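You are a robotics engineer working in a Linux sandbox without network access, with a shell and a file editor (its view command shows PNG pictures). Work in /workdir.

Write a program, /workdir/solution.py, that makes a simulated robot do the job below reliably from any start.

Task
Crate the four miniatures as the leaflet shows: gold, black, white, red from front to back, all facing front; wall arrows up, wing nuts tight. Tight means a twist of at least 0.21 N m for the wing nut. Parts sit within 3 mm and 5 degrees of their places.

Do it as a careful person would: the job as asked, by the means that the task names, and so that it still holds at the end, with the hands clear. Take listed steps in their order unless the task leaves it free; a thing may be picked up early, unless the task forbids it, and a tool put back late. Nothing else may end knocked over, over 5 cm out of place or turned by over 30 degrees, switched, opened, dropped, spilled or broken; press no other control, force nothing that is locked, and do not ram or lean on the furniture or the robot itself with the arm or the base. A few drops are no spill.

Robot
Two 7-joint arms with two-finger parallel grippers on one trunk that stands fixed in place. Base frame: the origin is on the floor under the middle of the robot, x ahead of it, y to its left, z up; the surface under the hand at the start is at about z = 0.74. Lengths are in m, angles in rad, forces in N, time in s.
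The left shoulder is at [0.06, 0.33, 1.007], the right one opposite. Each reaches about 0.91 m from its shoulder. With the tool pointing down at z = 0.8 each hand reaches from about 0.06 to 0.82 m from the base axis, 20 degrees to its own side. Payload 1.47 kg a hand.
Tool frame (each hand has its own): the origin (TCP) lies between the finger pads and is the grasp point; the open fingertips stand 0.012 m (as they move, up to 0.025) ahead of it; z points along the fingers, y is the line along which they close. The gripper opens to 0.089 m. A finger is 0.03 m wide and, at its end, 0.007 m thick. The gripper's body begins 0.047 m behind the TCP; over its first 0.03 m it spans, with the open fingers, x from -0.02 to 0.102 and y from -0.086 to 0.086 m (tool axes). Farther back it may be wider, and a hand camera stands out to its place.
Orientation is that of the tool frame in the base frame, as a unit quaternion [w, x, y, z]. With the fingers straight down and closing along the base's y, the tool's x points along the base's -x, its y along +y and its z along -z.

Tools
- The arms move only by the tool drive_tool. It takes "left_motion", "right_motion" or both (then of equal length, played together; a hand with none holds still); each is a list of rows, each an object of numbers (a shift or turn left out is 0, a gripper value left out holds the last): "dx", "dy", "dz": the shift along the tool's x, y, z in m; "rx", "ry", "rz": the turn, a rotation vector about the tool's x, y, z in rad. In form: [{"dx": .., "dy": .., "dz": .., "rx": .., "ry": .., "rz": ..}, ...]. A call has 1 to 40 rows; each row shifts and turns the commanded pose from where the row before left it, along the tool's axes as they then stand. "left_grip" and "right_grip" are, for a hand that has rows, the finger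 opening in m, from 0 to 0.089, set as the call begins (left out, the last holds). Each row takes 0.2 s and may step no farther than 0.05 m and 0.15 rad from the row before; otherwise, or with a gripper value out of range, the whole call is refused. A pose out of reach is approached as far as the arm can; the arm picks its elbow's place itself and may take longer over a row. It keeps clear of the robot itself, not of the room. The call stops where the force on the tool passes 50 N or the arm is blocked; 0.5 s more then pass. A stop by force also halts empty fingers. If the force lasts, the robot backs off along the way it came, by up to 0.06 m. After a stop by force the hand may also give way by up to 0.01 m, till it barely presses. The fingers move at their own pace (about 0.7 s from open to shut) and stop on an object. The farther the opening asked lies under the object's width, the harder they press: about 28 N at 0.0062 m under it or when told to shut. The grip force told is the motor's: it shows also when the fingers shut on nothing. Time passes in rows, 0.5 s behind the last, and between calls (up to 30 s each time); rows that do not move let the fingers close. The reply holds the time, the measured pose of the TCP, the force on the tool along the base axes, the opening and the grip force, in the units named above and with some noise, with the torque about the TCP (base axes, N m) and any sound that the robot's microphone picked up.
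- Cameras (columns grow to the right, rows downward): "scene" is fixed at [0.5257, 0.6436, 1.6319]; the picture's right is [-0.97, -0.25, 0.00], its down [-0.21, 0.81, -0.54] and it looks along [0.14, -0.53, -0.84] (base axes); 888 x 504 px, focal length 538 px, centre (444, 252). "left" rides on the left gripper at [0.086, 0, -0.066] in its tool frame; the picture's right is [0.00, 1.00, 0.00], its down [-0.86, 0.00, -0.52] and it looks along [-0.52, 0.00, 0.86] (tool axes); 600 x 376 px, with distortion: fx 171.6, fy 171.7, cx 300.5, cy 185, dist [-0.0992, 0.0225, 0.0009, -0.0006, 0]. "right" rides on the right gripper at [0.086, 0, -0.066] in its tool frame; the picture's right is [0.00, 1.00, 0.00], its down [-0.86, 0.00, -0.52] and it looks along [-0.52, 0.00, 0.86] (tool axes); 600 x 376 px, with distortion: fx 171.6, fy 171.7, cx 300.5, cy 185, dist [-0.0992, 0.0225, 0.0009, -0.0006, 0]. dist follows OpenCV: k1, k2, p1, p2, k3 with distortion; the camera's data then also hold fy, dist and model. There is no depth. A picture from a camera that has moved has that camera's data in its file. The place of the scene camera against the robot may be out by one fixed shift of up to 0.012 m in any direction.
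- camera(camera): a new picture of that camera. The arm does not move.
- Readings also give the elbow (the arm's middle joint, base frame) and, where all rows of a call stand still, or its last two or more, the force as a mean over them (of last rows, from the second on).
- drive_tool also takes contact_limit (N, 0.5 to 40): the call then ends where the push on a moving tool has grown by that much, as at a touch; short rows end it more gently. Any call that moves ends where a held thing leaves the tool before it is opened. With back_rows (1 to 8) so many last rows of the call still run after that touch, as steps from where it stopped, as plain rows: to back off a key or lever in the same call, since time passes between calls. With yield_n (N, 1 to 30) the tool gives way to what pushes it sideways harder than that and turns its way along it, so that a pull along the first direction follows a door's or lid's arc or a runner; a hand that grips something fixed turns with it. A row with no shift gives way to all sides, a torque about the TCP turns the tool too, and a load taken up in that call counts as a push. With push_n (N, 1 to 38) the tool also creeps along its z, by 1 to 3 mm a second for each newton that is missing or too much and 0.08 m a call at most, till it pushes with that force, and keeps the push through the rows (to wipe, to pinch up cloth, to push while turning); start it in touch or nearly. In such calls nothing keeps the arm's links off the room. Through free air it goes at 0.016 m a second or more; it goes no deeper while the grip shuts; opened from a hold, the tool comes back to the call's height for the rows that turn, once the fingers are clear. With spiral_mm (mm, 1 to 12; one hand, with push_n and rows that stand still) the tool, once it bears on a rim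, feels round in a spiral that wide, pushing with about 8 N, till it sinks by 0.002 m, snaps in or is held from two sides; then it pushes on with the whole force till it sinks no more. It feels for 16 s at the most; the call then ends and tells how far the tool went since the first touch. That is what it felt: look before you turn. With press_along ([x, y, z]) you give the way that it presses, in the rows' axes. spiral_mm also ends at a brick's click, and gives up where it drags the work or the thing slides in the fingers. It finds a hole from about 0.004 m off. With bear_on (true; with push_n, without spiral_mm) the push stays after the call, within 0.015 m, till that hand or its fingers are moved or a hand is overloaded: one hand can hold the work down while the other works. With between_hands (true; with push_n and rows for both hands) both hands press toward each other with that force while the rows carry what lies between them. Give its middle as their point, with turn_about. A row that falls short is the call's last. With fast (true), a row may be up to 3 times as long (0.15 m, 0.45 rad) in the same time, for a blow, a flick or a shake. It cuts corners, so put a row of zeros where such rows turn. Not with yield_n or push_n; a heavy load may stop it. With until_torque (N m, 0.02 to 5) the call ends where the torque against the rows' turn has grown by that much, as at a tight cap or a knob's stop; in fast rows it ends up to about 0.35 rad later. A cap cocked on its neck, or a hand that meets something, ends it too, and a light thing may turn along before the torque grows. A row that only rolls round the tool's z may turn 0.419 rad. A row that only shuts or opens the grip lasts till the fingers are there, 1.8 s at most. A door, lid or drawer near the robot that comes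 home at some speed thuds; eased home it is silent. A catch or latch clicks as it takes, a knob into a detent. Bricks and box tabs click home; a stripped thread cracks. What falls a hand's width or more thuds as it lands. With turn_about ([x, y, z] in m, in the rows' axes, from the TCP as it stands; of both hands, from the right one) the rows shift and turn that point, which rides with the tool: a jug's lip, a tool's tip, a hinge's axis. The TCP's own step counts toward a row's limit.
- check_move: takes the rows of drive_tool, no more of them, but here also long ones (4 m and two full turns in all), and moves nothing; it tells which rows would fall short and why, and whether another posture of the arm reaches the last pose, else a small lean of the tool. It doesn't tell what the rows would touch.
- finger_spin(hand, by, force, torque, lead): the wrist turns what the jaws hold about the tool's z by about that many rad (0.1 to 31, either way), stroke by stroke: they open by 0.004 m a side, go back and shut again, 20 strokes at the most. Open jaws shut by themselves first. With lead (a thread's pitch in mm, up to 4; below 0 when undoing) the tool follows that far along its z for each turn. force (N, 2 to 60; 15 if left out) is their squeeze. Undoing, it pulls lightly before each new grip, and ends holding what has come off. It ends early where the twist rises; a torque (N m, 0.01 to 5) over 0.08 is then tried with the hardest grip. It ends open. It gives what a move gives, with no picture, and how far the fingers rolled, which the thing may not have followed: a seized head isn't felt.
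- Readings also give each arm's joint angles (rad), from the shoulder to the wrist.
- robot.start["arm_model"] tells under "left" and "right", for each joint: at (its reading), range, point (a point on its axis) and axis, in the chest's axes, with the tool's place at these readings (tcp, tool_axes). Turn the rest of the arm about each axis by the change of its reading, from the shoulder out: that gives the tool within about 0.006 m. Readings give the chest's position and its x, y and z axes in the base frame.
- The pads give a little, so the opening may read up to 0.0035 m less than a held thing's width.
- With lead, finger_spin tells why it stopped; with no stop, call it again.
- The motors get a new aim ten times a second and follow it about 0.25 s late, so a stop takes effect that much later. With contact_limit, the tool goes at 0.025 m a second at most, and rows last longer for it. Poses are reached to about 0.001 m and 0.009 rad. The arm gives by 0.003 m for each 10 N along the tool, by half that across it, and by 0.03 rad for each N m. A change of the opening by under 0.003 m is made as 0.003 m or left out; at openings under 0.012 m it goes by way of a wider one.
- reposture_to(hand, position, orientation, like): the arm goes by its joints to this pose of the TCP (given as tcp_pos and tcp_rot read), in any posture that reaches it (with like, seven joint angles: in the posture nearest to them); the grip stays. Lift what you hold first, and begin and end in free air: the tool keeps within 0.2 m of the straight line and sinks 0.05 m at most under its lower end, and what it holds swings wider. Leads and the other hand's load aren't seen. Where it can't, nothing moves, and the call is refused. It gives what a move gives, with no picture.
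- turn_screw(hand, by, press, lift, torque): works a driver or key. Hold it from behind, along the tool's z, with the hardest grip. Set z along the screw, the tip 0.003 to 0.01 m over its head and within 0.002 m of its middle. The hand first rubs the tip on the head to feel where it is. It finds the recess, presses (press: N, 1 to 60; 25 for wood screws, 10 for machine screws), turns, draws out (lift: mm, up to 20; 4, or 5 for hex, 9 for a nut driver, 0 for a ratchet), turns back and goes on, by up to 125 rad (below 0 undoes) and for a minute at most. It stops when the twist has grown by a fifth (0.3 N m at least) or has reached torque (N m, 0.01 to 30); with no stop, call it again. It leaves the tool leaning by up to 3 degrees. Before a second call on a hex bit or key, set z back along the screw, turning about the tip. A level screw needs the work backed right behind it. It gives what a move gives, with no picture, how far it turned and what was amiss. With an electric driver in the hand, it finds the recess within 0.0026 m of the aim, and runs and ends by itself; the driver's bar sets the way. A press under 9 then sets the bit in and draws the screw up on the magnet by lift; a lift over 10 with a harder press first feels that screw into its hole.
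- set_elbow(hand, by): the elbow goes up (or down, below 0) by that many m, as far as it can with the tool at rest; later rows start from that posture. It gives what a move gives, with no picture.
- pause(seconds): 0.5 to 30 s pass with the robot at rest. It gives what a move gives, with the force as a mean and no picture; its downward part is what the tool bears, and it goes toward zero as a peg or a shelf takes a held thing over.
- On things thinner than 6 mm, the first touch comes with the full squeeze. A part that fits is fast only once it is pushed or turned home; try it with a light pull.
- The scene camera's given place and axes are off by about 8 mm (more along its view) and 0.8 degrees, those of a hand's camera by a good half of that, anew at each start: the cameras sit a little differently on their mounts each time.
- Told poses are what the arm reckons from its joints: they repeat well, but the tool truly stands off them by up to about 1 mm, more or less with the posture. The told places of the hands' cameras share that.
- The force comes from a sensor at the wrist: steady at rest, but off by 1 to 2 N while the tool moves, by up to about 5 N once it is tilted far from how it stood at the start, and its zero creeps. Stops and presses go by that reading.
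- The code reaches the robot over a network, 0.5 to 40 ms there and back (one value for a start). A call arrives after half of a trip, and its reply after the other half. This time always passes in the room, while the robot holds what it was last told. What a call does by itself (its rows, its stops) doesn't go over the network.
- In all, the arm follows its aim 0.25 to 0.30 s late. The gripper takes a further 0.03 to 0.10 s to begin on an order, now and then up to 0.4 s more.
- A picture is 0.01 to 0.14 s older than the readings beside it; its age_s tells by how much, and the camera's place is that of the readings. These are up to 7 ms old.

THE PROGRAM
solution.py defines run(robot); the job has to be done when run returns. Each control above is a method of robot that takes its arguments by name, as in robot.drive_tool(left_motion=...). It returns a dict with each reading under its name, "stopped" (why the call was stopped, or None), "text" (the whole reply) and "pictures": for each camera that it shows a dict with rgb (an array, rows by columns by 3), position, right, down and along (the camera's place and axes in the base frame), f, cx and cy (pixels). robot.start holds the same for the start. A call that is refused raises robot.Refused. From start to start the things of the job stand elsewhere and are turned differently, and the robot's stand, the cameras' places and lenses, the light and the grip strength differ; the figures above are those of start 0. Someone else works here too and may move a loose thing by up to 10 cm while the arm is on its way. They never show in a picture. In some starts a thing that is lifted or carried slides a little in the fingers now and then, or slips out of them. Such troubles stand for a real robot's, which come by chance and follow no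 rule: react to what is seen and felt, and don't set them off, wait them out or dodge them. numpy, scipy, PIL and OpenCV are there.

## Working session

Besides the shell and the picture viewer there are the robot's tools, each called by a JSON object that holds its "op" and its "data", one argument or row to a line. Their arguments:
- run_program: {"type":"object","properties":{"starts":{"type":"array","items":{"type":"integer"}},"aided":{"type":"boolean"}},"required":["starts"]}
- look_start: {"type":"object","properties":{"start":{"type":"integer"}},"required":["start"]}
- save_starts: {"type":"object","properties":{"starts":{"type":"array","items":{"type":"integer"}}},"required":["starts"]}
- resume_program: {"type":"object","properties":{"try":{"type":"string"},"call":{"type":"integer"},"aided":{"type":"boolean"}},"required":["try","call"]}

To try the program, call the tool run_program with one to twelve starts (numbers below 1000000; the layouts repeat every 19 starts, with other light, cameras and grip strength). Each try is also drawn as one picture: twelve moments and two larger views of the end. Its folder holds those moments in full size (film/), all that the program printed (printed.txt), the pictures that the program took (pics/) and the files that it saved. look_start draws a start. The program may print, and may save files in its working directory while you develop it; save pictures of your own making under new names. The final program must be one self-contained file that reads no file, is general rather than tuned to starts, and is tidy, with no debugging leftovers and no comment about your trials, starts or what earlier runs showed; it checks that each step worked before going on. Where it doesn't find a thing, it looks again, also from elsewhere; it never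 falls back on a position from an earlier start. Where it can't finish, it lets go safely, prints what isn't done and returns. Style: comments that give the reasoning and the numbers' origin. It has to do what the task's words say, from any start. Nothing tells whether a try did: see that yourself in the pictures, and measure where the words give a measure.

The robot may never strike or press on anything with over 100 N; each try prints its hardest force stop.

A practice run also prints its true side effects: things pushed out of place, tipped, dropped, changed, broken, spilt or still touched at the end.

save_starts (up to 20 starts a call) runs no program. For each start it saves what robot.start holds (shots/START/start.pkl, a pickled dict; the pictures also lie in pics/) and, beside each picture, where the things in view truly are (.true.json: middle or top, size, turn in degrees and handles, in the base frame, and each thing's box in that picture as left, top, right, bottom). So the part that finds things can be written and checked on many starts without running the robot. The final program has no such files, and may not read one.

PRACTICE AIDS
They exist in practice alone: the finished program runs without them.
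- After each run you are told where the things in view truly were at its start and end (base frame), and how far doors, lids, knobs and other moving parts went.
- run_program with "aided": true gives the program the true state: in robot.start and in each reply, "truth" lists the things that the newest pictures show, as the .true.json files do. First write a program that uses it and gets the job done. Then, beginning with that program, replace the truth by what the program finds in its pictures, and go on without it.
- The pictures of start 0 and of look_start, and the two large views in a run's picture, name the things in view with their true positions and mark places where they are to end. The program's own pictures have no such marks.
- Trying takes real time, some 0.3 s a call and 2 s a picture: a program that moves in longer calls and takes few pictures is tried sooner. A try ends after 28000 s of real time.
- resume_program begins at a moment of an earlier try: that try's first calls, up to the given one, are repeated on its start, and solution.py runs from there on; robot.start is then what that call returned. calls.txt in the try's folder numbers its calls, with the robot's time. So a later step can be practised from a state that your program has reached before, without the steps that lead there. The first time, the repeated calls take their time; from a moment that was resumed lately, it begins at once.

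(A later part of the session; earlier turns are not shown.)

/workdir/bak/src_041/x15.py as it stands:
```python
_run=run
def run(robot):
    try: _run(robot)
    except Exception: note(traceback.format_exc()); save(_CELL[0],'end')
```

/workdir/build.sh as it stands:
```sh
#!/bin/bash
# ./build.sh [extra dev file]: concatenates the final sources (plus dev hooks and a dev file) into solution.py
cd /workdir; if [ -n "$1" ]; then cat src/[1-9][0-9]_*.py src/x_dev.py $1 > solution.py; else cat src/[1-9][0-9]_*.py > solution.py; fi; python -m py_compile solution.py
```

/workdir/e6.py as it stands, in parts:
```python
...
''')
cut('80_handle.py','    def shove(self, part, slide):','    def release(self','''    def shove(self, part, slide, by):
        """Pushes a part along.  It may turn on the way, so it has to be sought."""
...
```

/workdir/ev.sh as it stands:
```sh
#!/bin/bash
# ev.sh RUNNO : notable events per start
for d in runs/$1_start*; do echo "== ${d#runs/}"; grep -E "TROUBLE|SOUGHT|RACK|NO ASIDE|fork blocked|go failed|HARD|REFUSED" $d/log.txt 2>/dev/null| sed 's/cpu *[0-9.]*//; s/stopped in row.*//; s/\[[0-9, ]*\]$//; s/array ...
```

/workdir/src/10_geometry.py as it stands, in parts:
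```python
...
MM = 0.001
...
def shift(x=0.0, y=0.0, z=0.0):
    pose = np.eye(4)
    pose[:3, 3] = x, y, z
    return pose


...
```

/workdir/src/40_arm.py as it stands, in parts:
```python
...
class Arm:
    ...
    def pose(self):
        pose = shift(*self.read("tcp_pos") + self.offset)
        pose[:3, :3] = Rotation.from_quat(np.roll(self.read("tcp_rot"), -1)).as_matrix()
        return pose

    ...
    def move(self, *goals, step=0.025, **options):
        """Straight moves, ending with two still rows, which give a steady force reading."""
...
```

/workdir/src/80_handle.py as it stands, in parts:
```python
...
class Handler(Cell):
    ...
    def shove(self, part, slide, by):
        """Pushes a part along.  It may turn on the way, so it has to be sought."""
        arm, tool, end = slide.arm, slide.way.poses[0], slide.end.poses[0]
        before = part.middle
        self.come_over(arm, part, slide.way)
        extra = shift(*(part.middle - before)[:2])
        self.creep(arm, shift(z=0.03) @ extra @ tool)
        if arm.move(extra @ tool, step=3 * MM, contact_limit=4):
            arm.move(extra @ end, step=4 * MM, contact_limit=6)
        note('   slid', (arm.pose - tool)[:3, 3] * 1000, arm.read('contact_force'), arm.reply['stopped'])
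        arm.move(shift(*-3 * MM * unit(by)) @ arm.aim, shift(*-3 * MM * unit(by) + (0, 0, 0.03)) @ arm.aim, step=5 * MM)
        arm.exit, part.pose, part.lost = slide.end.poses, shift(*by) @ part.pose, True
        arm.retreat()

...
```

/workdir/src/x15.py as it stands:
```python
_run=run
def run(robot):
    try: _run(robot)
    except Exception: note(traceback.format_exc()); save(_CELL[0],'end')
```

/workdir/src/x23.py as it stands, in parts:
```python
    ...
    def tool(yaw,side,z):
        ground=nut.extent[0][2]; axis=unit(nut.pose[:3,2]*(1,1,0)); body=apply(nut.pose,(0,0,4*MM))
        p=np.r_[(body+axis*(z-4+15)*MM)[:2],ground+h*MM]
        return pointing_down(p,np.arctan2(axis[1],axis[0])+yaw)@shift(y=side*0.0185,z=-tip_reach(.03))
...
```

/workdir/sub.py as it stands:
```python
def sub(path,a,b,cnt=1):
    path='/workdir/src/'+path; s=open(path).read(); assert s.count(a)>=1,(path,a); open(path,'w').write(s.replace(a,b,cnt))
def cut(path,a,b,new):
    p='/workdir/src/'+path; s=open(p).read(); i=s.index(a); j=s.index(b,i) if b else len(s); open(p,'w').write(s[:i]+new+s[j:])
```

```bash
cd /workdir && cat src/60_plan.py
```

```text
# ------------------------------------------------------------------ planning

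# The tool in the part's frame; the shut jaws may stand closer than the width by the give.  A part that has
# to be scooped up is first raised in stages: each is the tool's pose and opening, in the frame in which it lay.
Hold = collections.namedtuple("Hold", "pose width give cost stages", defaults=[()])
# From a grasp up into free air; back is the direction in which the fingers come off the part.
Way = collections.namedtuple("Way", "poses angles opening cost back")
Move = collections.namedtuple("Move", "arm hold source lift goal target")
# Tipping a nut onto its base: the way down, the tool's poses in the nut's frame, and how the nut will stand.
Sweep = collections.namedtuple("Sweep", "arm way poses upright")
# Pushing a part along: the way down behind it, and the way up where it is left.
Slide = collections.namedtuple("Slide", "arm way end")

# Where the fingers take each kind of part, in mm: its width, the heights of the fingertips over
# its underside, and the places along it; best first.  Tips stay 1.5 mm or more over what it rests on.
GRIPS = {
    "black comb": (26, (9, 13), (0, 32, -32)),
    "blue comb": (26, (16.5,), (0, 32, -32)),
    "miniature": (13, (72, 78), (0, 25, -25)),
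    "wall": (5, (95,), (0, 25, -25)),
    "lid": (20, (8,), (0, 20, -20)),
    "batten": (18, (2.5,), (0, 30, -30, 62, -62)),
    "nut": (2.5, (NUT_BODY + 2, NUT_BODY + 3.5), (0,)),
}
# Set on its edge and tipped by this many degrees, a long part falls onto its next side: that is about 10 more
# than brings its middle over the edge, and leaves the lower finger clear of the mat.
TIPPED = {"black comb": 55, "blue comb": 56, "batten": 45}
PINCH = 20.0        # holds that cost this much leave it open how the part sits in the fingers
FINGER = 15.0       # half a finger's width, mm


def hold_at(rest, tips, yaw, lean, width, give, cost):
    """The hold on a part that lies in this pose, with the middle of the fingertips' edge at this point (mm)."""
    tool = pointing_down(np.array(tips) * MM, yaw, lean * DEG) @ shift(z=-tip_reach(width * MM))
    return Hold(inverse(rest) @ tool, width * MM, give * MM, cost)


@functools.lru_cache(maxsize=None)
def holds(kind):
    """The ways to hold a part, best first.  A lean along the part brings far and near places into reach."""
    width, heights, places = GRIPS[kind]
    found, give = [], 14 if "comb" in kind else 2       # foam gives by about 9 mm
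    for yaw, lean, height, along in itertools.product((0, np.pi), range(-40, 70, 10), heights, places):
        # With a lean, one corner of the tip is the lowest; it keeps that height.
        if kind != "nut" or lean == 0:
            found.append(hold_at(np.eye(4), (along, 0, height + FINGER * abs(np.sin(lean * DEG))), yaw, lean, width, give,
                                 (lean / 20) ** 2 + abs(along) / 12 + heights.index(height) - lean / 400))
    if kind == "nut":
        # Where the board's edge or a neighbour is in the way, any pinch will do to lay it elsewhere; best is one along its axis.
        # Leaning, the hand comes within 25 mm of the crate's side.
        for pose, yaw, (aside, lean) in itertools.product([resting(kind, roll)[0] for roll in RESTS[kind]], np.arange(12) * np.pi / 6,
                                                          ((0, 0), (6, 0), (-6, 0), (11, 0), (-11, 0), (-8, -25), (-4, -18))):
            tips = (aside * np.cos(yaw), aside * np.sin(yaw), 1.5 - FINGER * np.sin(lean * DEG))
            found.append(hold_at(pose, tips, yaw, lean, 32, 30, PINCH + abs(aside) / 6 - lean / 10 + 2 * abs(np.sin(yaw)) + abs(np.sin(2 * yaw))))
    elif kind in TIPPED:
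        # On its side or upside down, a long part is taken by its top, 7 to 9 mm deep.
        for roll, yaw, lean, along in itertools.product(RESTS[kind][1:], (0, np.pi), (0, 20, -20, 40), (0, 32, -32)):
            rest, (_, width, height) = resting(kind, roll)
            tips = 0.63 * height / MM + FINGER * abs(np.sin(lean * DEG)) / 2
            found.append(hold_at(rest, (along, 0, tips), yaw, lean, width / MM, give, 6 + (lean / 20) ** 2 + abs(along) / 12))
    return sorted(found, key=lambda hold: hold.cost)


def standing(kind, quarters):
    """A plate's pose as it stands on one of its edges, turned by so many quarter turns in its own plane."""
    middle, size = bulk(kind)
    return shift(z=size[2 * (1 - quarters % 2)] / 2) @ turn(y=quarters * np.pi / 2) @ shift(*-middle)


def scoop_stages(kind, quarters, hold, side, slant, reach):
    """One finger slants down past the edge of a lying plate, by this reach, and raises that edge about the opposite
    one until the plate lies along its pad.  Only then does it slide deeper, and the other finger close in by steps."""
    rest, (_, size) = standing(kind, quarters), bulk(kind)
    edge, pivot = shift(0, side * hold.width / 2, size[2 * (1 - quarters % 2)]), shift(0, side * hold.width / 2, 0)
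    tool, stages = rest @ hold.pose, []
    # In the final hold the tips' deeper corner lies this much farther over the edge.
    deeper = edge[2, 3] - apply(tool, (0, 0, tip_reach(hold.width)))[2] + FINGER * MM * abs(tool[2, 0]) - reach
    wide = (hold.width + reach * np.sin(slant)) / np.cos(slant) + 10 * MM
    # For each stage: the share of the slant that the plate is raised by, the finger's distance from it, and the opening.
    steps = [(0, 1.5 * MM, wide)] + [(share, -MM, wide) for share in (0, 0.25, 0.5, 0.75, 1)]
    steps += [(1.0, 0, opening) for opening in np.arange(wide, hold.width + 8 * MM, -0.01)] + [(1.0, 0, hold.width)]
    for share, apart, opening in steps:
        opened = shift(0, side * (apart - (opening - hold.width) / 2), deeper * (apart != 0)) @ tool @ shift(
            z=tip_reach(hold.width) - tip_reach(opening))
        stages.append((inverse(rest) @ pivot @ turn(x=side * slant * share) @ inverse(pivot)
                       @ edge @ turn(x=side * slant * (1 - share)) @ inverse(edge) @ opened, opening))
    return stages


@functools.lru_cache(maxsize=None)
def plate_holds(kind):
    """Holds all round a miniature or a wall that has fallen, best first."""
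    width, size, found = GRIPS[kind][0], bulk(kind)[1] / MM, []
    for quarters, yaw, lean, share in itertools.product(range(4), (0, np.pi), (0, 20, -20, 40, -40, 60, -60), (0, 0.5, -0.5, 1, -1)):
        length, height = size[[2, 0] if quarters % 2 else [0, 2]]
        for depth in (18, 11):
            tips = (share * (length / 2 - FINGER), 0, height - depth + FINGER * abs(np.sin(lean * DEG)) * (depth > 15))
            hold = hold_at(standing(kind, quarters), tips, yaw, lean, width, 2, (lean / 30) ** 2 + abs(share) + (18 - depth) / 5)
            found.append(hold)
            for side, slant, reach in itertools.product(SIDES, (32, 40, 48), (17, 13, 9, 6.5)) if depth > 15 and abs(lean) < 30 else ():
                found.append(hold._replace(cost=hold.cost + slant / 30 + abs(lean) / 10 + 50 / reach,
                                           stages=scoop_stages(kind, quarters, hold, side, slant * DEG, reach * MM)))
    return sorted(found, key=lambda hold: hold.cost)


class Room:
    """What is known to stand where, and ways for the arms through it."""

    ROOMY = 0.025       # kept on swings, whose exact path the robot chooses
    CLOSE = 0.0008      # kept by the fingers on straight moves

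    def __init__(self, arms):
        self.arms, self.things, self.fixtures = arms, [], []
        self.failures = []      # tool poses at which a grasp has failed
        arms[0].other, arms[1].other = arms[::-1]

    def furnish(self, board, front, right):
        """The bench, the wall on its right, the shelves (from 1.45 m) and the leaflet.  That stands anywhere
        behind the board and leans back by more than 30 degrees, so a wedge along the board is kept free."""
        back, top = MAT[0] + BOARD_RIM + 5, (1.45 - board.pose[2, 3]) / MM
        solids = (box((front / MM, 900), (-900, 900), (-60, -BOARD_THICK), drawn=False),
                  box((-1200, 900), (right / MM - 100, right / MM), (-300, 900), drawn=False),
                  box((-900, 900), (-900, 900), (top, top + 100), drawn=False),
                  slab(((back, -BOARD_THICK), (back + 190, 300), (900, 300), (900, -BOARD_THICK)), (-300, 700), drawn=False))
        *_, self.leaflet = self.fixtures = [Thing("fixture", board.pose, Shape([solid])) for solid in solids]

    def near(self, low, high, skip):
        """The standing things whose bounds reach into a box."""
        return [t for t in self.things + self.fixtures if t.hand is None and t not in skip
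                and (t.extent[0] < high).all() and (t.extent[1] > low).all()]

    def clearance(self, movers, skip=(), far=ROOMY):
        """How near the (shape, pose) pairs come to anything, up to far."""
        for shape, pose in movers:
            skin = apply(pose, shape.skin)
            for thing in self.near(skin.min(0) - far, skin.max(0) + far, skip):
                far = min(far, thing.shape.clearance(apply(inverse(thing.pose), skin), far).min(),
                          shape.clearance(apply(inverse(pose) @ thing.pose, thing.shape.skin), far).min())
                if far <= 0:
                    return far
        return far

    def link_clearance(self, arm, angles, theirs):
        """How near an arm's links come to the room and to the balls round the other arm."""
        balls, least = arm.linkage.bulges(angles), self.ROOMY
        for thing in self.near(balls[:, :3].min(0) - 0.1, balls[:, :3].max(0) + 0.1, ()):
            least = min(least, (thing.shape.clearance(apply(inverse(thing.pose), balls[:, :3])) - balls[:, 3]).min())
        mine = arm.hull(angles)
        return min(least, (np.linalg.norm(mine[:, None, :3] - theirs[:, :3], axis=2) - mine[:, 3:] - theirs[:, 3]).min())

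    def posture(self, arm, tool, near=None):
        """Joint angles for a tool pose with the links clear and the other arm parked, or None.
        Folded back farther than 1.2 rad at the shoulder, the robot refuses to swing."""
        angles = arm.linkage.solve(tool, near)
        clear = angles is not None and angles[1] > -1.2 and self.link_clearance(arm, angles, arm.other.parked_hull) > 0.012
        return angles if clear else None

    def way(self, arm, part, tool, carried, openings, slide_in):
        """The way by which a hand comes to this pose, with the first of the openings that fits, or None.
        carried is the part's pose on the tool on the way back, if it is to come along.  The hand comes
        straight down, or slides in along itself for the last 40 mm."""
        angles = self.posture(arm, tool)
        if angles is None:
            return None
        back = -tool[:3, 2] if slide_in else np.array([0, 0, 1.0])
        for cost, opening in enumerate(openings):
            gripper = gripper_shape(opening)
            if all(self.clearance([(gripper, shift(*z * back) @ tool)], [part], 0.003) > self.CLOSE for z in (0, 0.015)):
                break
        else:
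            return None
        # Better an arm on its own side, with the wrist's roll far from its stops, and a pose that hasn't failed.
        cost = 0.4 * cost + 15 * max(-tool[1, 3] * arm.side - 0.12, 0) + 0.3 * max(abs(angles[6]) - 2.4, 0)
        cost += 3 * sum(np.abs((tool - failed)[:3] * (1, 1, 1, 20)).max() < 0.25 for failed in self.failures)
        if part.kind == "nut" and tool[2, 3] > 0.85:        # on its stud, it will be turned clockwise
            cost += max(-arm.linkage.wrist_up * angles[6], 0)
        poses, free, inward = [tool], None, unit((arm.linkage.shoulder - tool[:3, 3]) * (1, 1, 0))
        while len(poses) < 20:
            # Straight up while that is in reach; then, once the part is free, up and toward the shoulder.
            up = 0.02 * (back if len(poses) < 3 else np.array([0, 0, 1.0]))
            for aside, step in enumerate([up, 0.02 * inward + (0, 0, 0.01)][:1 + (up[2] == 0.02)]):
                tool = shift(*step) @ poses[-1]
                movers = [(gripper, tool)] + ([] if carried is None else [(part.shape, tool @ carried)])
                higher = self.posture(arm, tool, angles)
                if higher is not None and self.clearance(movers[:1 + aside], [part], 0.005) > (0.004 if aside else self.CLOSE):
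                    cost += 0.15 * aside
                    break
            else:
                return free
            poses, angles = poses + [tool], higher
            if tool[2, 3] - poses[0][2, 3] > 0.075 and self.clearance(movers, [part]) >= self.ROOMY:
                free = Way(poses, angles, opening, cost, back)
                low = np.vstack([apply(at, shape.corners) for shape, at in movers]).min(0)
                if not self.near(np.r_[tool[:2, 3] - 0.13, low[2] - self.ROOMY], tool[:3, 3] + 0.13, [part] + self.fixtures):
                    break
        return free

    def way_to(self, arm, part, pose, hold):
        """The way by which an arm lifts a part from this pose (or brings it there), or None."""
        # Under 12 mm the fingers would go by way of a wider opening.
        openings = np.maximum(hold.width + np.array([0.014, 0.009, 0.005]), 0.013)
        tool = pose @ hold.pose
        return self.way(arm, part, tool, inverse(hold.pose), openings, abs(tool[2, 1]) > 0.3 and pose is part.pose)

    def ways_from(self, arm, part, pose, hold):
        """The way down to a part and the way up with it, or None.  They differ if it is scooped up."""
        if not hold.stages:
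            way = self.way_to(arm, part, pose, hold)
            return way and (way, way)
        (first, opening), (last, _) = hold.stages[0], hold.stages[-1]
        source = self.way(arm, part, pose @ first, None, [opening], True)
        for tool, opening in hold.stages[1:] if source else ():
            if self.posture(arm, pose @ tool) is None or self.clearance([(gripper_shape(opening), pose @ tool)], [part], 0.003) < self.CLOSE:
                return None
        # The edge that it turns about may touch something, and then slides up along that.
        raised = shift(z=0.02) @ pose @ last @ shift(z=-8 * MM) @ inverse(hold.pose)
        if source and self.clearance([(part.shape, raised)], [part, self.leaflet], 0.003) > 0:
            lift = self.way(arm, part, pose @ last, inverse(hold.pose), [hold.width], False)
            return lift and (source, lift)
        return None

    def best_move(self, part, pose, goals, choices=None):
        """The cheapest way for one arm to take a part from this pose to one of the goals, or None."""
        best, least = None, np.inf
        for hold in choices or [hold for hold in holds(part.kind) if hold.cost < PINCH]:
            if hold.cost >= least:
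                break
            for arm in self.arms:
                reached = [goal for goal in goals if arm.linkage.may_reach(goal @ hold.pose)]
                tool = pose @ (hold.stages[0][0] if hold.stages else hold.pose)
                ways = reached and arm.linkage.may_reach(tool) and self.ways_from(arm, part, pose, hold)
                for goal in reached if ways else ():
                    target = self.way_to(arm, part, goal, hold)
                    if target:
                        move = Move(arm, hold, *ways, goal, target)
                        cost = hold.cost + move.source.cost + target.cost + 0.1 * np.abs(move.lift.angles - target.angles).max()
                        if cost < least and self.joins(part, move):
                            best, least = move, cost
                        if len(goals) > 4:
                            break
            least -= 0.05 if best else 0        # a fair move ends the search soon
        return best

    def sweep(self, nut, pose):
        """How a lying nut can be tipped onto its base, or None.  One finger goes edge first between the wings and
        pushes the body 11.5 mm up: well over its middle, so that it tips before it slides, and over it once it stands."""
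        spot = pose @ inverse(resting("nut", nut_roll(pose))[0])
        upright, farther = spot @ shift(y=0.016), spot @ shift(y=0.021)
        carried = any(t.distance(farther[None, :3, 3]) < MM for t in self.things + self.fixtures if t is not nut)
        if not carried or self.clearance([(nut.shape, shift(z=2 * MM) @ at) for at in (upright, farther)], [nut], MM) < MM:
            return None
        found = []
        for arm, yaw, side in itertools.product(self.arms, (np.pi / 2, -np.pi / 2), SIDES):
            # The finger is 7 mm thick; opened by 30 mm, the other one stays clear of the wings.
            tools = [spot @ pointing_down((0, (edge - FINGER) * MM, height * MM), yaw) @ shift(0, 0.0185 * side, -tip_reach(0.03))
                     for edge, height in ((-9, 10), (0, 11.5), (17, 11.5))]
            way = self.way(arm, nut, tools[0], None, [0.03], False)
            if (way and self.posture(arm, tools[-1]) is not None
                    and self.clearance([(gripper_shape(0.03), tools[-1])], [nut], 0.003) > self.CLOSE):
                found.append(Sweep(arm, way, [inverse(pose) @ tool for tool in tools], inverse(pose) @ upright))
        return min(found, key=lambda sweep: sweep.way.cost, default=None)

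    def slide(self, part, by):
        """How shut fingers can push a lying part along by this much, from behind its middle, or None."""
        ahead, skin, fingers = unit(by), apply(part.pose, part.shape.skin), gripper_shape(0)
        # 3 mm up, it clears what it lies on.  It may leave the leaflet's wedge, but not enter it.
        steps = [shift(*by * share) for share in np.linspace(0, 1, int(np.linalg.norm(by) / 0.015) + 1)[1:]]
        skip = [part, self.leaflet] if by[0] < 0.01 else [part]
        if self.clearance([(part.shape, shift(z=3 * MM) @ step @ part.pose) for step in steps], skip, MM) <= 0:
            return None
        # The tips go 1.5 mm over the bench, the mat or a rack's cleats; best with the finger's flat in front.
        heights = self.leaflet.pose[2, 3] + np.array([1.5 - BOARD_THICK, 1.5, 14.5, 20.5]) * MM
        for height, lean, aside, quarter in itertools.product(heights, (0, 25 * DEG, -25 * DEG), (0, 8 * MM, -8 * MM), (1, 3, 0, 2)):
            tips = np.r_[part.middle[:2], height + FINGER * MM * abs(np.sin(lean))] + aside * np.cross((0, 0, 1), ahead)
            over = pointing_down(tips, np.arctan2(ahead[1], ahead[0]) + quarter * np.pi / 2, lean) @ shift(z=-tip_reach(0))
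            # They come down 4 mm short of where they meet it, with 2.5 mm of their height at least.
            met = (back for back in np.arange(0.1, 0, -2 * MM)
                   if fingers.clearance(apply(inverse(shift(*-back * ahead) @ over), skin - (0, 0, 2.5 * MM)), MM).min() <= 0)
            touch = self.clearance([(fingers, over)], self.things, MM) > 0 and next(met, None)
            for arm in self.arms if touch else ():
                tool, end = shift(*-(touch + 5 * MM) * ahead) @ over, shift(*-touch * ahead) @ over
                ways = [self.way(arm, part, pose, None, [0.0], False) for pose in (tool, steps[-1] @ end)]
                if (all(ways) and ways[0].cost < 2 and np.abs(ways[0].angles - ways[1].angles).max() < 1
                        and self.clearance([(fingers, step @ end) for step in steps], [part], 0.003) > self.CLOSE):
                    return Slide(arm, *ways)
        return None

    def within_grasp(self, part):
        """Whether a hand can get at a part as it lies: to take it up, or to tip it if it is a lying nut."""
        if part.kind == "nut" and nut_roll(part.pose):
            return bool(self.sweep(part, part.pose))
        choices = plate_holds(part.kind) if part.kind in RACK_DEPTH else [hold for hold in holds(part.kind) if hold.cost < PINCH]
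        return any(self.ways_from(arm, part, part.pose, hold) for hold in choices for arm in self.arms)

    def joins(self, part, move):
        """Whether there are routes to the one way, and with the part from there to the other."""
        arm, empty = move.arm, [(gripper_shape(move.source.opening), np.eye(4))]
        loaded = empty + [(part.shape, inverse(move.hold.pose))]
        return (self.route(arm, arm.park, move.source.angles, empty, arm.other.parked_hull)
                and self.route(arm, move.lift.angles, move.target.angles, loaded, arm.other.parked_hull, [part]))

    def route(self, arm, start, goal, carried, theirs, skip=(), share=1.0):
        """Postures that lead from start to goal with room all round, or None.  carried lists the
        (shape, pose) pairs on the tool; share is how much of the usual room will do.
        Raising the shoulder gives the detours."""
        def room(angles):
            tool = arm.linkage.forward(angles)[0]
            return min(self.clearance([(shape, tool @ pose) for shape, pose in carried], skip),
                       self.link_clearance(arm, angles, theirs) + 0.008)

        def free(a, b):
            count = int(np.abs((b - a) * (12, 12, 8, 10, 6, 6, 4)).max()) + 1
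            return all(room(a + (b - a) * (k + 1) / count) > needed for k in range(count))

        needed, raised = share * min(0.018, 0.8 * room(start), 0.8 * room(goal)), -np.eye(7)[1]
        options = [[]] + [vias for up in (0.15, -0.1, 0.3, 0.5) for vias in (
            [(start + goal) / 2 + up * raised], [start + up * raised], [goal + up * raised],
            [start + up * raised, goal + up * raised])] + [[arm.park], [start + 0.3 * raised, arm.park, goal + 0.3 * raised]]
        for vias in options:
            if all(via[1] > -1.25 for via in vias) and all(map(free, [start] + vias, vias + [goal])):
                return vias + [goal]
        return None

    def camera_posture(self, arm, point, distance, yaw):
        """A posture within the arm's reach from which the camera looks down at a point, about as asked; or None."""
        empty = [(gripper_shape(arm.opening), np.eye(4))]
        for farther, aside, lean in itertools.product((1, 1.15, 1.35), (0, 25, -25, 55, -55), (20, 5, 35, -10, 50)):
            tool = pointing_down((0, 0, 0), yaw + aside * DEG, lean * DEG)
            camera = tool @ TOLD_MOUNT
            tool[:3, 3] = point - camera[:3, 3] - farther * distance * camera[:3, 2]
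            angles = self.posture(arm, tool)
            # Close by its own shoulder the arm can't swing on.
            if (angles is not None and abs(angles[0]) < 1.5 and self.clearance([(empty[0][0], tool)]) >= self.ROOMY
                    and self.route(arm, arm.park, angles, empty, arm.other.parked_hull)):
                return angles
        return None

    def watch_postures(self, arm, point, theirs):
        """Postures, nearest first, from which the camera sees a point from the front corner on the arm's own
        side.  The hand stands upright enough to fit in there; the point lies toward the wide picture's side."""
        for distance, bearing, mirror in itertools.product((0.17, 0.2, 0.24, 0.28, 0.33), (50, 65, 35, 80), SIDES):
            yaw = np.pi - arm.side * bearing * DEG
            away = turn(z=yaw)[:3, 0]
            tool = turn(*30 * DEG * np.cross((0, 0, 1), away)) @ pointing_down((0, 0, 0), yaw + mirror * np.pi / 2, 20 * DEG)
            tool[:3, 3] = point + distance * (away + (0, 0, 0.55)) - (tool @ TOLD_MOUNT)[:3, 3]
            angles = self.posture(arm, tool)
            if (angles is not None and self.link_clearance(arm, angles, theirs) > 0.02
                    and self.clearance([(gripper_shape(arm.opening), tool)]) >= self.ROOMY):
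                yield angles
```

```bash
cd /workdir && tail -30 runs/040_start121/log.txt | cut -c1-200; cat runs/040_start121/printed.txt
```

```text
2421.5 cpu250.9    closer 0.37 [ 582.78 -402.92  747.7 ] -> [ 582.99 -402.76  748.12] x [-0.27 -0.89 -0.36] z [-0.96  0.29  0.  ] [229, 230, 231]
2421.5 cpu258.0 NO ASIDE nut [array([ 582.99, -402.76,  745.64])]
2421.5 cpu258.0 TROUBLE no nut can be brought to its place None [0.0191, 0.0191]
2441.7 cpu260.2    crate 0.63 836 6 [ 0.   -0.71  0.89 -3.78  0.82 -0.7 ] views [232, 233, 234, 235, 236]
2441.7 cpu261.9    nut 0.43
2441.7 cpu261.9 SOUGHT nut [ 582.99 -402.76  754.64] (array([ 591.46, -405.26,  748.62]), array([-0.34,  0.94, -0.02])) [232, 233, 234, 235, 236]
2441.7 cpu261.9    stray False
2456.5 cpu262.5    closer 0.37 [ 582.79 -402.84  748.42] -> [ 583.1  -403.02  748.  ] x [-0.27 -0.88 -0.39] z [-0.96  0.28  0.02] [237, 238, 239]
2456.5 cpu269.1 NO ASIDE nut [array([ 583.1 , -403.02,  745.64])]
2456.5 cpu269.1 TROUBLE no nut can be brought to its place None [0.0191, 0.0191]
2456.5 cpu269.1 Traceback (most recent call last):
  File "solution.py", line 2728, in run
    packer.pack()
    ~~~~~~~~~~~^^
  File "solution.py", line 2691, in pack
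    self.fill(self.crate.pose)
    ~~~~~~~~~^^^^^^^^^^^^^^^^^
  File "solution.py", line 2699, in fill
    self.reach_step(number + 1)
    ~~~~~~~~~~~~~~~^^^^^^^^^^^^
  File "solution.py", line 2684, in reach_step
    self.persist(self.advance, [step for step in steps if step.kind == steps[0].kind])
    ~~~~~~~~~~~~^^^^^^^^^^^^^^^^^^^^^^^^^^^^^^^^^^^^^^^^^^^^^^^^^^^^^^^^^^^^^^^^^^^^^^
  File "solution.py", line 2672, in persist
    return action(*arguments)
  File "solution.py", line 2656, in advance
    raise Trouble(f"no {kind} can be brought to its place")
<run_path>.Trouble: no nut can be brought to its place

2467.8 cpu269.1 SAVE end
Stopped: no nut can be brought to its place.  Not done: 1 x nut.
```

```bash
cd /workdir && python - <<'E'
from sub import *
sub('80_handle.py','''        if arm.move(extra @ tool, step=3 * MM, contact_limit=4):
            arm.move(extra @ end, step=4 * MM, contact_limit=6)
''','''        arm.move(extra @ tool, step=3 * MM, contact_limit=4)
        if arm.pose[2, 3] < tool[2, 3] + 2 * MM:
            arm.move(shift(z=max(arm.pose[2, 3] - tool[2, 3], 0)) @ extra @ end, step=4 * MM, contact_limit=6)
''')
E
./build.sh src/x15.py
```

```text
(no output)
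```

{"op": "run_program", "data": {
  "starts": [125,126,127,128,129,130,131,132,133,134]
}}

```text
start 125: the simulator could not run this start; take another

start 126: the program ran to its end; ended at 2302 s after 1114 calls; force stops 0; side effects: none; picture: runs/043_start126/film.png
truly, at the start (base frame, m): gold framed miniature middle [0.567, 0.17, 0.794], turned -90.0 degrees; crate wall middle [0.647, 0.335, 0.805], turned -90.0 degrees; black framed miniature middle [0.407, 0.17, 0.794], turned -90.0 degrees; crate wall middle [0.567, 0.335, 0.805], turned -90.0 degrees; white framed miniature middle [0.647, 0.17, 0.794], turned -90.0 degrees; crate wall middle [0.487, 0.335, 0.805], turned -90.0 degrees; red framed miniature middle [0.487, 0.17, 0.794], turned -90.0 degrees; crate wall middle [0.407, 0.335, 0.805], turned -90.0 degrees; black foam comb middle [0.442, -0.15, 0.762], turned -90.0 degrees; blue foam comb middle [0.607, -0.15, 0.761], turned -90.0 degrees; lid batten middle [0.449, -0.015, 0.755], turned 0.0 degrees; black foam comb middle [0.442, -0.208, 0.762], turned -90.0 degrees; blue foam comb middle [0.607, -0.208, 0.761], turned -90.0 degrees; lid batten middle [0.397, -0.015, 0.755], turned 0.0 degrees; crate lid middle [0.587, -0.345, 0.763], turned -90.0 degrees; wing nut middle [0.456, -0.365, 0.756], turned 10.0 degrees
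truly, at the end (base frame, m): crate wall middle [0.585, 0.063, 0.827], turned -180.0 degrees; crate wall middle [0.585, -0.09, 0.827], turned -180.0 degrees; crate wall middle [0.51, -0.015, 0.827], turned -90.0 degrees; lid batten middle [0.587, -0.094, 0.895], turned -90.0 degrees; lid batten middle [0.585, 0.067, 0.895], turned -89.0 degrees; crate lid middle [0.587, -0.013, 0.897], turned -90.0 degrees; wing nut middle [0.666, 0.067, 0.91], turned -34.0 degrees; wing nut middle [0.505, 0.066, 0.91], turned -37.0 degrees; wing nut middle [0.505, -0.095, 0.91], turned -127.0 degrees; wing nut middle [0.666, -0.094, 0.91], turned 52.0 degrees
The crate is packed and shut.

start 127: the program ran to its end; ended at 2421 s after 1171 calls; force stops 0; side effects: none; picture: runs/043_start127/film.png
truly, at the start (base frame, m): gold framed miniature middle [0.517, 0.27, 0.794], turned -90.0 degrees; crate wall middle [0.597, 0.435, 0.805], turned -90.0 degrees; black framed miniature middle [0.357, 0.27, 0.794], turned -90.0 degrees; crate wall middle [0.517, 0.435, 0.805], turned -90.0 degrees; white framed miniature middle [0.597, 0.27, 0.794], turned -90.0 degrees; crate wall middle [0.437, 0.435, 0.805], turned -90.0 degrees; red framed miniature middle [0.437, 0.27, 0.794], turned -90.0 degrees; crate wall middle [0.357, 0.435, 0.805], turned -90.0 degrees; black foam comb middle [0.392, -0.05, 0.762], turned -90.0 degrees; blue foam comb middle [0.557, -0.05, 0.761], turned -90.0 degrees; lid batten middle [0.399, 0.085, 0.755], turned 0.0 degrees; black foam comb middle [0.345, -0.11, 0.762], turned 89.0 degrees; blue foam comb middle [0.557, -0.108, 0.761], turned -90.0 degrees; lid batten middle [0.314, 0.068, 0.755], turned -159.0 degrees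; crate lid middle [0.623, -0.267, 0.763], turned 1.0 degrees; wing nut middle [0.391, -0.357, 0.746], turned 48.0 degrees
truly, at the end (base frame, m): crate wall middle [0.535, 0.163, 0.827], turned 179.0 degrees; crate wall middle [0.533, 0.01, 0.827], turned 179.0 degrees; crate wall middle [0.458, 0.088, 0.827], turned -91.0 degrees; lid batten middle [0.535, 0.167, 0.895], turned -91.0 degrees; lid batten middle [0.533, 0.007, 0.895], turned -91.0 degrees; crate lid middle [0.535, 0.088, 0.897], turned 89.0 degrees; wing nut middle [0.614, 0.005, 0.91], turned -39.0 degrees; wing nut middle [0.453, 0.007, 0.91], turned 48.0 degrees; wing nut middle [0.616, 0.166, 0.91], turned -39.0 degrees; wing nut middle [0.455, 0.168, 0.91], turned 55.0 degrees; crating job board middle [0.477, 0.085, 0.754], turned -90.0 degrees; crate base middle [0.534, 0.086, 0.831], turned -91.0 degrees
The crate is packed and shut.

start 128: the simulator could not run this start; take another

start 129: the program ran to its end; ended at 2385 s after 1158 calls; force stops 0; side effects: none; picture: runs/043_start129/film.png
truly, at the start (base frame, m): gold framed miniature middle [0.567, 0.27, 0.794], turned -90.0 degrees; crate wall middle [0.647, 0.435, 0.805], turned -90.0 degrees; black framed miniature middle [0.407, 0.27, 0.794], turned -90.0 degrees; crate wall middle [0.567, 0.435, 0.805], turned -90.0 degrees; white framed miniature middle [0.647, 0.27, 0.794], turned -90.0 degrees; crate wall middle [0.487, 0.435, 0.805], turned -90.0 degrees; red framed miniature middle [0.487, 0.27, 0.794], turned -90.0 degrees; crate wall middle [0.407, 0.435, 0.805], turned -90.0 degrees; black foam comb middle [0.442, -0.05, 0.762], turned -90.0 degrees; blue foam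 comb middle [0.656, -0.059, 0.761], turned -93.0 degrees; lid batten middle [0.471, 0.097, 0.755], turned 179.0 degrees; black foam comb middle [0.331, -0.143, 0.753], turned 8.0 degrees; blue foam comb middle [0.607, -0.108, 0.761], turned -90.0 degrees; lid batten middle [0.397, 0.085, 0.755], turned 0.0 degrees; crate lid middle [0.637, -0.244, 0.763], turned 16.0 degrees; wing nut middle [0.441, -0.199, 0.756], turned -151.0 degrees
truly, at the end (base frame, m): crate wall middle [0.584, 0.16, 0.827], turned -180.0 degrees; crate wall middle [0.585, 0.008, 0.827], turned -180.0 degrees; crate wall middle [0.509, 0.084, 0.827], turned -90.0 degrees; lid batten middle [0.584, 0.005, 0.895], turned 90.0 degrees; lid batten middle [0.585, 0.164, 0.895], turned 90.0 degrees; crate lid middle [0.584, 0.084, 0.897], turned 90.0 degrees; wing nut middle [0.665, 0.165, 0.91], turned -127.0 degrees; wing nut middle [0.505, 0.003, 0.91], turned -126.0 degrees; wing nut middle [0.666, 0.004, 0.91], turned -130.0 degrees; wing nut middle [0.504, 0.164, 0.91], turned -126.0 degrees; crating job board middle [0.527, 0.085, 0.754], turned -90.0 degrees; crate base middle [0.585, 0.084, 0.831], turned -90.0 degrees
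The crate is packed and shut.

start 130: the simulator could not run this start; take another

start 131: the simulator could not run this start; take another

start 132: the program ran to its end; ended at 2945 s after 1321 calls; force stops 0; side effects: none; picture: runs/043_start132/film.png
truly, at the start (base frame, m): gold framed miniature middle [0.617, 0.27, 0.794], turned -90.0 degrees; crate wall middle [0.697, 0.435, 0.805], turned -90.0 degrees; black framed miniature middle [0.457, 0.27, 0.794], turned -90.0 degrees; crate wall middle [0.617, 0.435, 0.805], turned -90.0 degrees; white framed miniature middle [0.697, 0.27, 0.794], turned -90.0 degrees; crate wall middle [0.537, 0.435, 0.805], turned -90.0 degrees; red framed miniature middle [0.537, 0.27, 0.794], turned -90.0 degrees; crate wall middle [0.457, 0.435, 0.805], turned -90.0 degrees; black foam comb middle [0.492, -0.05, 0.762], turned -90.0 degrees; blue foam comb middle [0.657, -0.05, 0.761], turned -90.0 degrees; lid batten middle [0.499, 0.085, 0.755], turned 0.0 degrees; black foam comb middle [0.492, -0.108, 0.762], turned -90.0 degrees; blue foam comb middle [0.692, -0.118, 0.761], turned -91.0 degrees; lid batten middle [0.403, 0.165, 0.753], turned -170.0 degrees; crate lid middle [0.711, -0.309, 0.763], turned -110.0 degrees; wing nut middle [0.478, -0.203, 0.755], turned 69.0 degrees
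truly, at the end (base frame, m): crate wall middle [0.634, 0.162, 0.827], turned -180.0 degrees; crate wall middle [0.634, 0.009, 0.827], turned -180.0 degrees; crate wall middle [0.558, 0.086, 0.827], turned -90.0 degrees; lid batten middle [0.634, 0.166, 0.895], turned -90.0 degrees; lid batten middle [0.635, 0.006, 0.895], turned 90.0 degrees; crate lid middle [0.635, 0.086, 0.897], turned -90.0 degrees; wing nut middle [0.715, 0.166, 0.91], turned 55.0 degrees; wing nut middle [0.554, 0.166, 0.91], turned 53.0 degrees; wing nut middle [0.715, 0.005, 0.91], turned 53.0 degrees; wing nut middle [0.554, 0.005, 0.91], turned -36.0 degrees
The crate is packed and shut.

start 133: the program did not end by itself; ended at 2063 s after 966 calls; force stops 0; side effects: none; picture: runs/043_start133/film.png
truly, at the start (base frame, m): gold framed miniature middle [0.617, 0.22, 0.794], turned -90.0 degrees; crate wall middle [0.697, 0.385, 0.805], turned -90.0 degrees; black framed miniature middle [0.457, 0.22, 0.794], turned -90.0 degrees; crate wall middle [0.617, 0.385, 0.805], turned -90.0 degrees; white framed miniature middle [0.697, 0.22, 0.794], turned -90.0 degrees; crate wall middle [0.537, 0.385, 0.805], turned -90.0 degrees; red framed miniature middle [0.537, 0.22, 0.794], turned -90.0 degrees; crate wall middle [0.457, 0.385, 0.805], turned -90.0 degrees; black foam comb middle [0.492, -0.1, 0.762], turned -90.0 degrees; blue foam comb middle [0.657, -0.1, 0.761], turned -90.0 degrees; lid batten middle [0.499, 0.035, 0.755], turned 0.0 degrees; black foam comb middle [0.428, -0.275, 0.762], turned -7.0 degrees; blue foam comb middle [0.657, -0.158, 0.761], turned -90.0 degrees; lid batten middle [0.408, 0.026, 0.754], turned 14.0 degrees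; crate lid middle [0.656, -0.368, 0.763], turned 90.0 degrees; wing nut middle [0.599, -0.244, 0.756], turned 169.0 degrees
truly, at the end (base frame, m): crate wall middle [0.584, 0.114, 0.827], turned -180.0 degrees; crate wall middle [0.584, -0.039, 0.827], turned -180.0 degrees; crate wall middle [0.66, 0.038, 0.827], turned -90.0 degrees; crate wall middle [0.508, 0.038, 0.827], turned -90.0 degrees; lid batten middle [0.583, 0.119, 0.895], turned 90.0 degrees; lid batten middle [0.585, -0.042, 0.895], turned -90.0 degrees; crate lid middle [0.585, 0.038, 0.897], turned 90.0 degrees; wing nut middle [0.504, -0.043, 0.91], turned -129.0 degrees; wing nut middle [0.596, -0.23, 0.758], turned -161.0 degrees; wing nut middle [0.665, 0.118, 0.911], turned -96.0 degrees; wing nut middle [0.512, -0.324, 0.758], turned -115.0 degrees; crate base middle [0.584, 0.037, 0.831], turned -90.0 degrees; crating job board middle [0.577, 0.035, 0.754], turned -90.0 degrees; leaflet middle [0.926, 0.167, 0.873], turned -107.0 degrees

start 134: the program ran to its end; ended at 2478 s after 1197 calls; force stops 0; side effects: none; picture: runs/043_start134/film.png
truly, at the start (base frame, m): gold framed miniature middle [0.567, 0.27, 0.794], turned -90.0 degrees; crate wall middle [0.647, 0.435, 0.805], turned -90.0 degrees; black framed miniature middle [0.407, 0.27, 0.794], turned -90.0 degrees; crate wall middle [0.567, 0.435, 0.805], turned -90.0 degrees; white framed miniature middle [0.647, 0.27, 0.794], turned -90.0 degrees; crate wall middle [0.487, 0.435, 0.805], turned -90.0 degrees; red framed miniature middle [0.487, 0.27, 0.794], turned -90.0 degrees; crate wall middle [0.407, 0.435, 0.805], turned -90.0 degrees; black foam comb middle [0.442, -0.05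, 0.762], turned -90.0 degrees; blue foam comb middle [0.607, -0.05, 0.761], turned -90.0 degrees; lid batten middle [0.449, 0.085, 0.755], turned 0.0 degrees; black foam comb middle [0.344, -0.225, 0.753], turned -1.0 degrees; blue foam comb middle [0.607, -0.108, 0.761], turned -90.0 degrees; lid batten middle [0.397, 0.085, 0.755], turned 0.0 degrees; crate lid middle [0.656, -0.276, 0.763], turned -94.0 degrees; wing nut middle [0.512, -0.158, 0.756], turned 74.0 degrees
truly, at the end (base frame, m): crate wall middle [0.583, 0.162, 0.827], turned -180.0 degrees; crate wall middle [0.584, 0.009, 0.827], turned -180.0 degrees; crate wall middle [0.508, 0.085, 0.827], turned -90.0 degrees; lid batten middle [0.585, 0.006, 0.895], turned -90.0 degrees; lid batten middle [0.584, 0.166, 0.895], turned 90.0 degrees; crate lid middle [0.585, 0.085, 0.897], turned -90.0 degrees; wing nut middle [0.504, 0.005, 0.91], turned 54.0 degrees; wing nut middle [0.664, 0.166, 0.91], turned 54.0 degrees; wing nut middle [0.503, 0.166, 0.91], turned 51.0 degrees; wing nut middle [0.665, 0.005, 0.91], turned -37.0 degrees; crating job board middle [0.527, 0.085, 0.754], turned -90.0 degrees; crate base middle [0.584, 0.086, 0.831], turned -90.0 degrees
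The crate is packed and shut.
```

```bash
cd /workdir; uptime; ps aux --sort=-%cpu | head -5 | cut -c1-200; df -h /workdir | tail -1; free -m; for r in runs/043_*; do echo $r $(stat -c %y $r/views/000.pkl | cut -c12-19) $(stat -c %y $r/log.txt | cut -c12-19) $(ls $r | tr '\n' ' ' | sed 's/step[0-9]*.pkl//g'); tail -1 $r/log.txt | cut -c1-150; done
```

```text
 17:11:53 up 15:43,  0 users,  load average: 0.59, 0.21, 1.40
USER       PID %CPU %MEM    VSZ   RSS TTY      STAT START   TIME COMMAND
root        51  1.8  0.0      0     0 ?        S    01:27  17:26 [kswapd0]
root         1  0.6  0.3  68100 15800 ?        S<Ll 01:27   6:35 /process_api --firecracker-init --addr 0.0.0.0:2024 --max-ws-buffer-size 32768 --block-local-connections --log-vsock-port 5002 --contro
root     21076  0.3  0.0      0     0 ?        I    16:30   0:07 [kdamond.0]
/dev/vda        252G   18G   64G  22% /
               total        used        free      shared  buff/cache   available
Mem:            3984         425        2830          13         991        3558
Swap:              0           0           0
runs/043_start125 15:16:17 16:30:22 log.txt pics printed.txt solution.py survey.pkl views
1713.4 cpu430.6     nut 0.66 75 [-0.07  0.02  0.56  0.11 -1.   -0.08]
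runs/043_start126 15:14:31 16:41:26 calls.txt end.pkl film film.png log.txt pics printed.txt solution.py survey.pkl views
2301.6 cpu424.0 SAVE end
runs/043_start127 15:15:37 16:47:17 calls.txt end.pkl film film.png log.txt pics printed.txt solution.py survey.pkl views
2421.1 cpu448.3 SAVE end
runs/043_start128 15:14:43 16:30:22 log.txt pics printed.txt solution.py survey.pkl views
1687.9 cpu467.0     nut 0.49 121 [0.1  0.03 0.88 0.17 3.87 0.2 ]
runs/043_start129 15:15:41 16:46:53 calls.txt end.pkl film film.png log.txt pics printed.txt solution.py survey.pkl views
2384.8 cpu508.9 SAVE end
runs/043_start130 15:14:31 16:30:23 log.txt pics printed.txt solution.py survey.pkl views
1705.5 cpu523.6 MOVE nut None right cost 0.0 lean 0 open 0.017 0.017 5 5 from [ 477.06 -320.46  757.72]
runs/043_start131 15:16:16 16:30:21 log.txt pics printed.txt solution.py survey.pkl views
1675.2 cpu460.5    closer 0.44 [ 433.86 -381.33  756.6 ] -> [ 437.23 -379.73  754.84] x [ 0.95  0.06 -0.29] z [ 0.05 -1.   -0.04] [173, 174, 175]
runs/043_start132 15:15:37 17:08:21 calls.txt end.pkl film film.png log.txt pics printed.txt solution.py survey.pkl views
2944.7 cpu850.9 SAVE end
runs/043_start133 15:14:47 16:23:38 calls.txt film film.png log.txt pics printed.txt solution.py survey.pkl views
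2032.2 cpu365.6    stroke 4.92 roll -1.85 1.85 [665.05 117.79 927.72] [-0.2  0.3 -0.8] [-0.02  0.    0.  ] 0.0196 q3 0.54 True
runs/043_start134 15:15:38 16:45:18 calls.txt end.pkl film film.png log.txt pics printed.txt solution.py survey.pkl views
2477.8 cpu426.8 SAVE end
```

```bash
cd /workdir && dmesg 2>/dev/null | grep -iE "oom|killed" | tail -5 | cut -c1-220; cat runs/043_start133/printed.txt | tail -5; tail -3 runs/043_start133/calls.txt | cut -c1-200; cat runs/043_start125/printed.txt | tail -3; du -sh runs | cut -f1; for r in runs/043_*; do echo $r $(ls $r/views | wc -l) $(grep -c . $r/log.txt); done
```

```text
964 1998.5 s drive_tool
965 2032.2 s drive_tool
966 2063.4 s drive_tool
16G
runs/043_start125 169 396
runs/043_start126 187 450
runs/043_start127 195 477
runs/043_start128 169 391
runs/043_start129 190 485
runs/043_start130 156 394
runs/043_start131 176 449
runs/043_start132 206 640
runs/043_start133 193 407
runs/043_start134 196 478
```

```bash
cd /workdir && cat src/30_fit.py | sed -n 1,110p
```

```text
# ------------------------------------------------------------------ fitting models to pictures

class Thing:
    """Something with a pose: a part in the base frame, or fixed to the tool of the hand
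    that holds it.  A camera's mount is a thing without a shape."""

    def __init__(self, kind, pose, shape=None):
        self.kind, self.pose, self.hand = kind, pose, None
        self.shape = shape or SHAPES.get(kind)
        self.colour = self.boxed = self.box = None
        self.move = None        # the last move that was begun with it
        self.refuge = None      # while it is held: a pose where it can be put down, and the way there
        self.seat = None        # once it is packed, its pose in the crate's frame
        self.step = None        # the leaflet's step for which it was last packed
        self.vague = kind == "nut"      # it needs a closer look before it is grasped
        self.lost = False       # it has to be sought
        self.stray = False      # it leans or lies on other things, or stands the wrong way up
        self.made_way = []      # the parts for whose sake it has been moved
        self.slides = 0         # how often it has been slid to get at it
        self.turns, self.tight = 0.0, False     # how far a nut has been screwed on

    @property
    def middle(self):
        return apply(self.pose, self.shape.bounds.mean(0))

    @property
    def extent(self):
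        """The lowest and highest corner of an upright box round it."""
        if self.boxed is not self.pose:
            corners = apply(self.pose, self.shape.corners)
            self.boxed, self.box = self.pose, (corners.min(0), corners.max(0))
        return self.box

    def distance(self, points):
        """At least how far the nearest of the points lies outside it, up to 0.05 m."""
        return self.shape.clearance(apply(inverse(self.pose), points), 0.05).min()


def about_middle(thing, turned):
    """A turn about a thing's middle, in its own frame."""
    middle = shift(*thing.shape.bounds.mean(0))
    return middle @ turned @ inverse(middle)


class View:
    """A hand camera's picture, with the tool's pose and the gripper as it then stood."""

    def __init__(self, picture, hand, mount, tool, opening):
        self.rgb = picture["rgb"].astype(np.float32)
        self.hand, self.mount, self.tool = hand, mount, tool
        self.likely = self.own = None
        self.watched = None     # the other hand's view of the same moment, if this one looks at its work
        self.focal = np.array([picture["f"], picture.get("fy", picture["f"])])
        # The told centre counts from the picture's corner, array indices from a pixel's middle.
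        self.centre = np.array([picture["cx"], picture["cy"]]) - 0.5
        self.lens = np.array(picture.get("dist", np.zeros(5)), float)
        # Without the camera's own housing, which would hide everything.
        self.gripper = Thing("gripper", np.eye(4), gripper_shape(opening, camera=False))
        self.gripper.hand = hand

    @property
    def camera(self):
        return self.tool @ self.mount.pose

    def to_camera(self, thing, pose=None):
        pose = thing.pose if pose is None else pose
        if thing.hand == self.hand:
            return inverse(self.mount.pose) @ pose
        return inverse(self.camera) @ (self.watched.tool @ pose if thing.hand else pose)

    def project(self, points):
        """Pixels of points in the camera's frame; those beside or behind it fall far outside."""
        depth = np.maximum(points[..., 2], 1e-4)
        x, y = (np.clip(points[..., k] / depth, -5, 5) for k in (0, 1))
        k1, k2, p1, p2, k3 = self.lens
        r2 = x * x + y * y
        radial = 1 + r2 * (k1 + r2 * (k2 + r2 * k3))
        bent = np.stack([x * radial + 2 * p1 * x * y + p2 * (r2 + 2 * x * x),
                         y * radial + p1 * (r2 + 2 * y * y) + 2 * p2 * x * y], -1)
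        return bent * self.focal + self.centre

    def pixels(self, points):
        """Pixels of points in the base frame."""
        return self.project(apply(inverse(self.camera), points))

    def inside(self, pixels, border=4):
        return ((pixels >= border) & (pixels < np.array(self.rgb.shape[1::-1]) - border)).all(-1)

    def colours(self, pixels, image=None):
        image = self.rgb if image is None else image
        grid = pixels.astype(np.float32).reshape(len(pixels), -1, 2)
        found = cv2.remap(image, grid, None, cv2.INTER_LINEAR, borderMode=cv2.BORDER_REPLICATE)
        return found.reshape(pixels.shape[:-1] + image.shape[2:])

    def hidden(self, points, things, but=None):
        """Which points (camera frame) lie behind a gripper or one of the things."""
        hidden = np.zeros(len(points), bool)
        for thing in [view.gripper for view in (self, self.watched) if view] + list(things):
            if thing.hand not in (None, self.hand) and not self.watched:
                continue
            back = inverse(self.to_camera(thing))
            # The gripper's model is rough, so it hides a little more than its size.
            margin = 1.5 * MM if thing.kind == "gripper" and thing is not but else -0.1 * MM
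            hidden |= thing.shape.hides(back[:3, 3], apply(back, points), margin)
        return hidden

    def outline(self, thing, pose=None, grow=0):
        """A mask of the pixels that a thing covers."""
```

```bash
cd /workdir && N=14 W=150 ./ev.sh 043 2>&1 | head -90
```

```text
== 043_start125
== 043_start126
== 043_start127
== 043_start128
1625 TROUBLE the nut has left the fingers 
1638 SOUGHT nut [ 492.55 -218.57 757.48] (([ 493.22, -219.35, 748.38]), ([ 0. , -0.01, 1. ])) 
== 043_start129
 234 SOUGHT black comb [447.13 -73.93 766.79] (([446.65, -84.5 , 748.19]), ([ 0., -0., 1.])) 
== 043_start130
 321 NO ASIDE batten [([447.61, 84.75, 754.72])]
 321 NO ASIDE batten [([499.62, 84.66, 754.72])]
== 043_start131
 864 TROUBLE the lid has left the fingers 
 876 SOUGHT lid [ 580.71 -409.28 769.72] (([ 580.12, -407.62, 748.22]), ([0.02, 0.06, 1. ])) 
 952 TROUBLE the batten is not where it should be None [0.032, 0.0346]
 969 SOUGHT batten [398.26 35.24 754.98] (([420.63, -56.18, 749.03]), ([-0. , -0.01, 1. ])) 
 999 TROUBLE the batten is not where it should be None [0.0227, 0.0346]
1016 SOUGHT batten [421.79 -55.17 754.99] (([420.42, -56.18, 749.09]), ([ 0.01, -0.02, 1. ])) 
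1046 TROUBLE the batten is not where it should be None [0.0227, 0.0346]
1064 SOUGHT batten [421.6 -56.76 755.02] (([420.74, -56.31, 749.3 ]), ([0.01, 0. , 1. ])) 
== 043_start132
 143 TROUBLE the black comb is not where it should be None [0.04, 0.0]
 157 SOUGHT black comb [ 491.5 -107.93 761.96] (([512.45, -72.08, 748.47]), ([-0. , -0.02, 1. ])) 
 157 NO ASIDE black comb [([512.41, -72.3 , 761.9 ]), ([491.44, -50.23, 761.9 ])]
 157 NO ASIDE black comb [([512.41, -72.3 , 761.9 ]), ([491.44, -50.23, 761.9 ])]
 157 NO ASIDE black comb [([491.44, -50.23, 761.9 ])]
 229 NO ASIDE black comb [([512.41, -72.3 , 761.9 ]), ([491.44, -50.23, 761.9 ])]
 229 NO ASIDE black comb [([512.41, -72.3 , 761.9 ]), ([491.44, -50.23, 761.9 ])]
 229 NO ASIDE lid [([ 710.63, -307.63, 762.57])]
 229 NO ASIDE blue comb [([ 691.34, -117.77, 760.88])]
 229 NO ASIDE batten [([498.25, 85.13, 754.9 ])]
 229 NO ASIDE batten [([402.36, 164.68, 751.94])]
 295 NO ASIDE black comb [([512.41, -72.3 , 761.9 ]), ([491.44, -50.23, 761.9 ])]
 295 NO ASIDE black comb [([512.41, -72.3 , 761.9 ]), ([491.44, -50.23, 761.9 ])]
 295 NO ASIDE nut [([ 484.75, -385.13, 747.43])]
== 043_start133
1534 TROUBLE the nut is not where it should be None [0.0189, 0.03]
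1548 SOUGHT nut [ 512.5 -316.86 756.96] (([ 500.43, -318.91, 758.2 ]), ([-0.03, 0.87, -0.5 ])) 
== 043_start134
```

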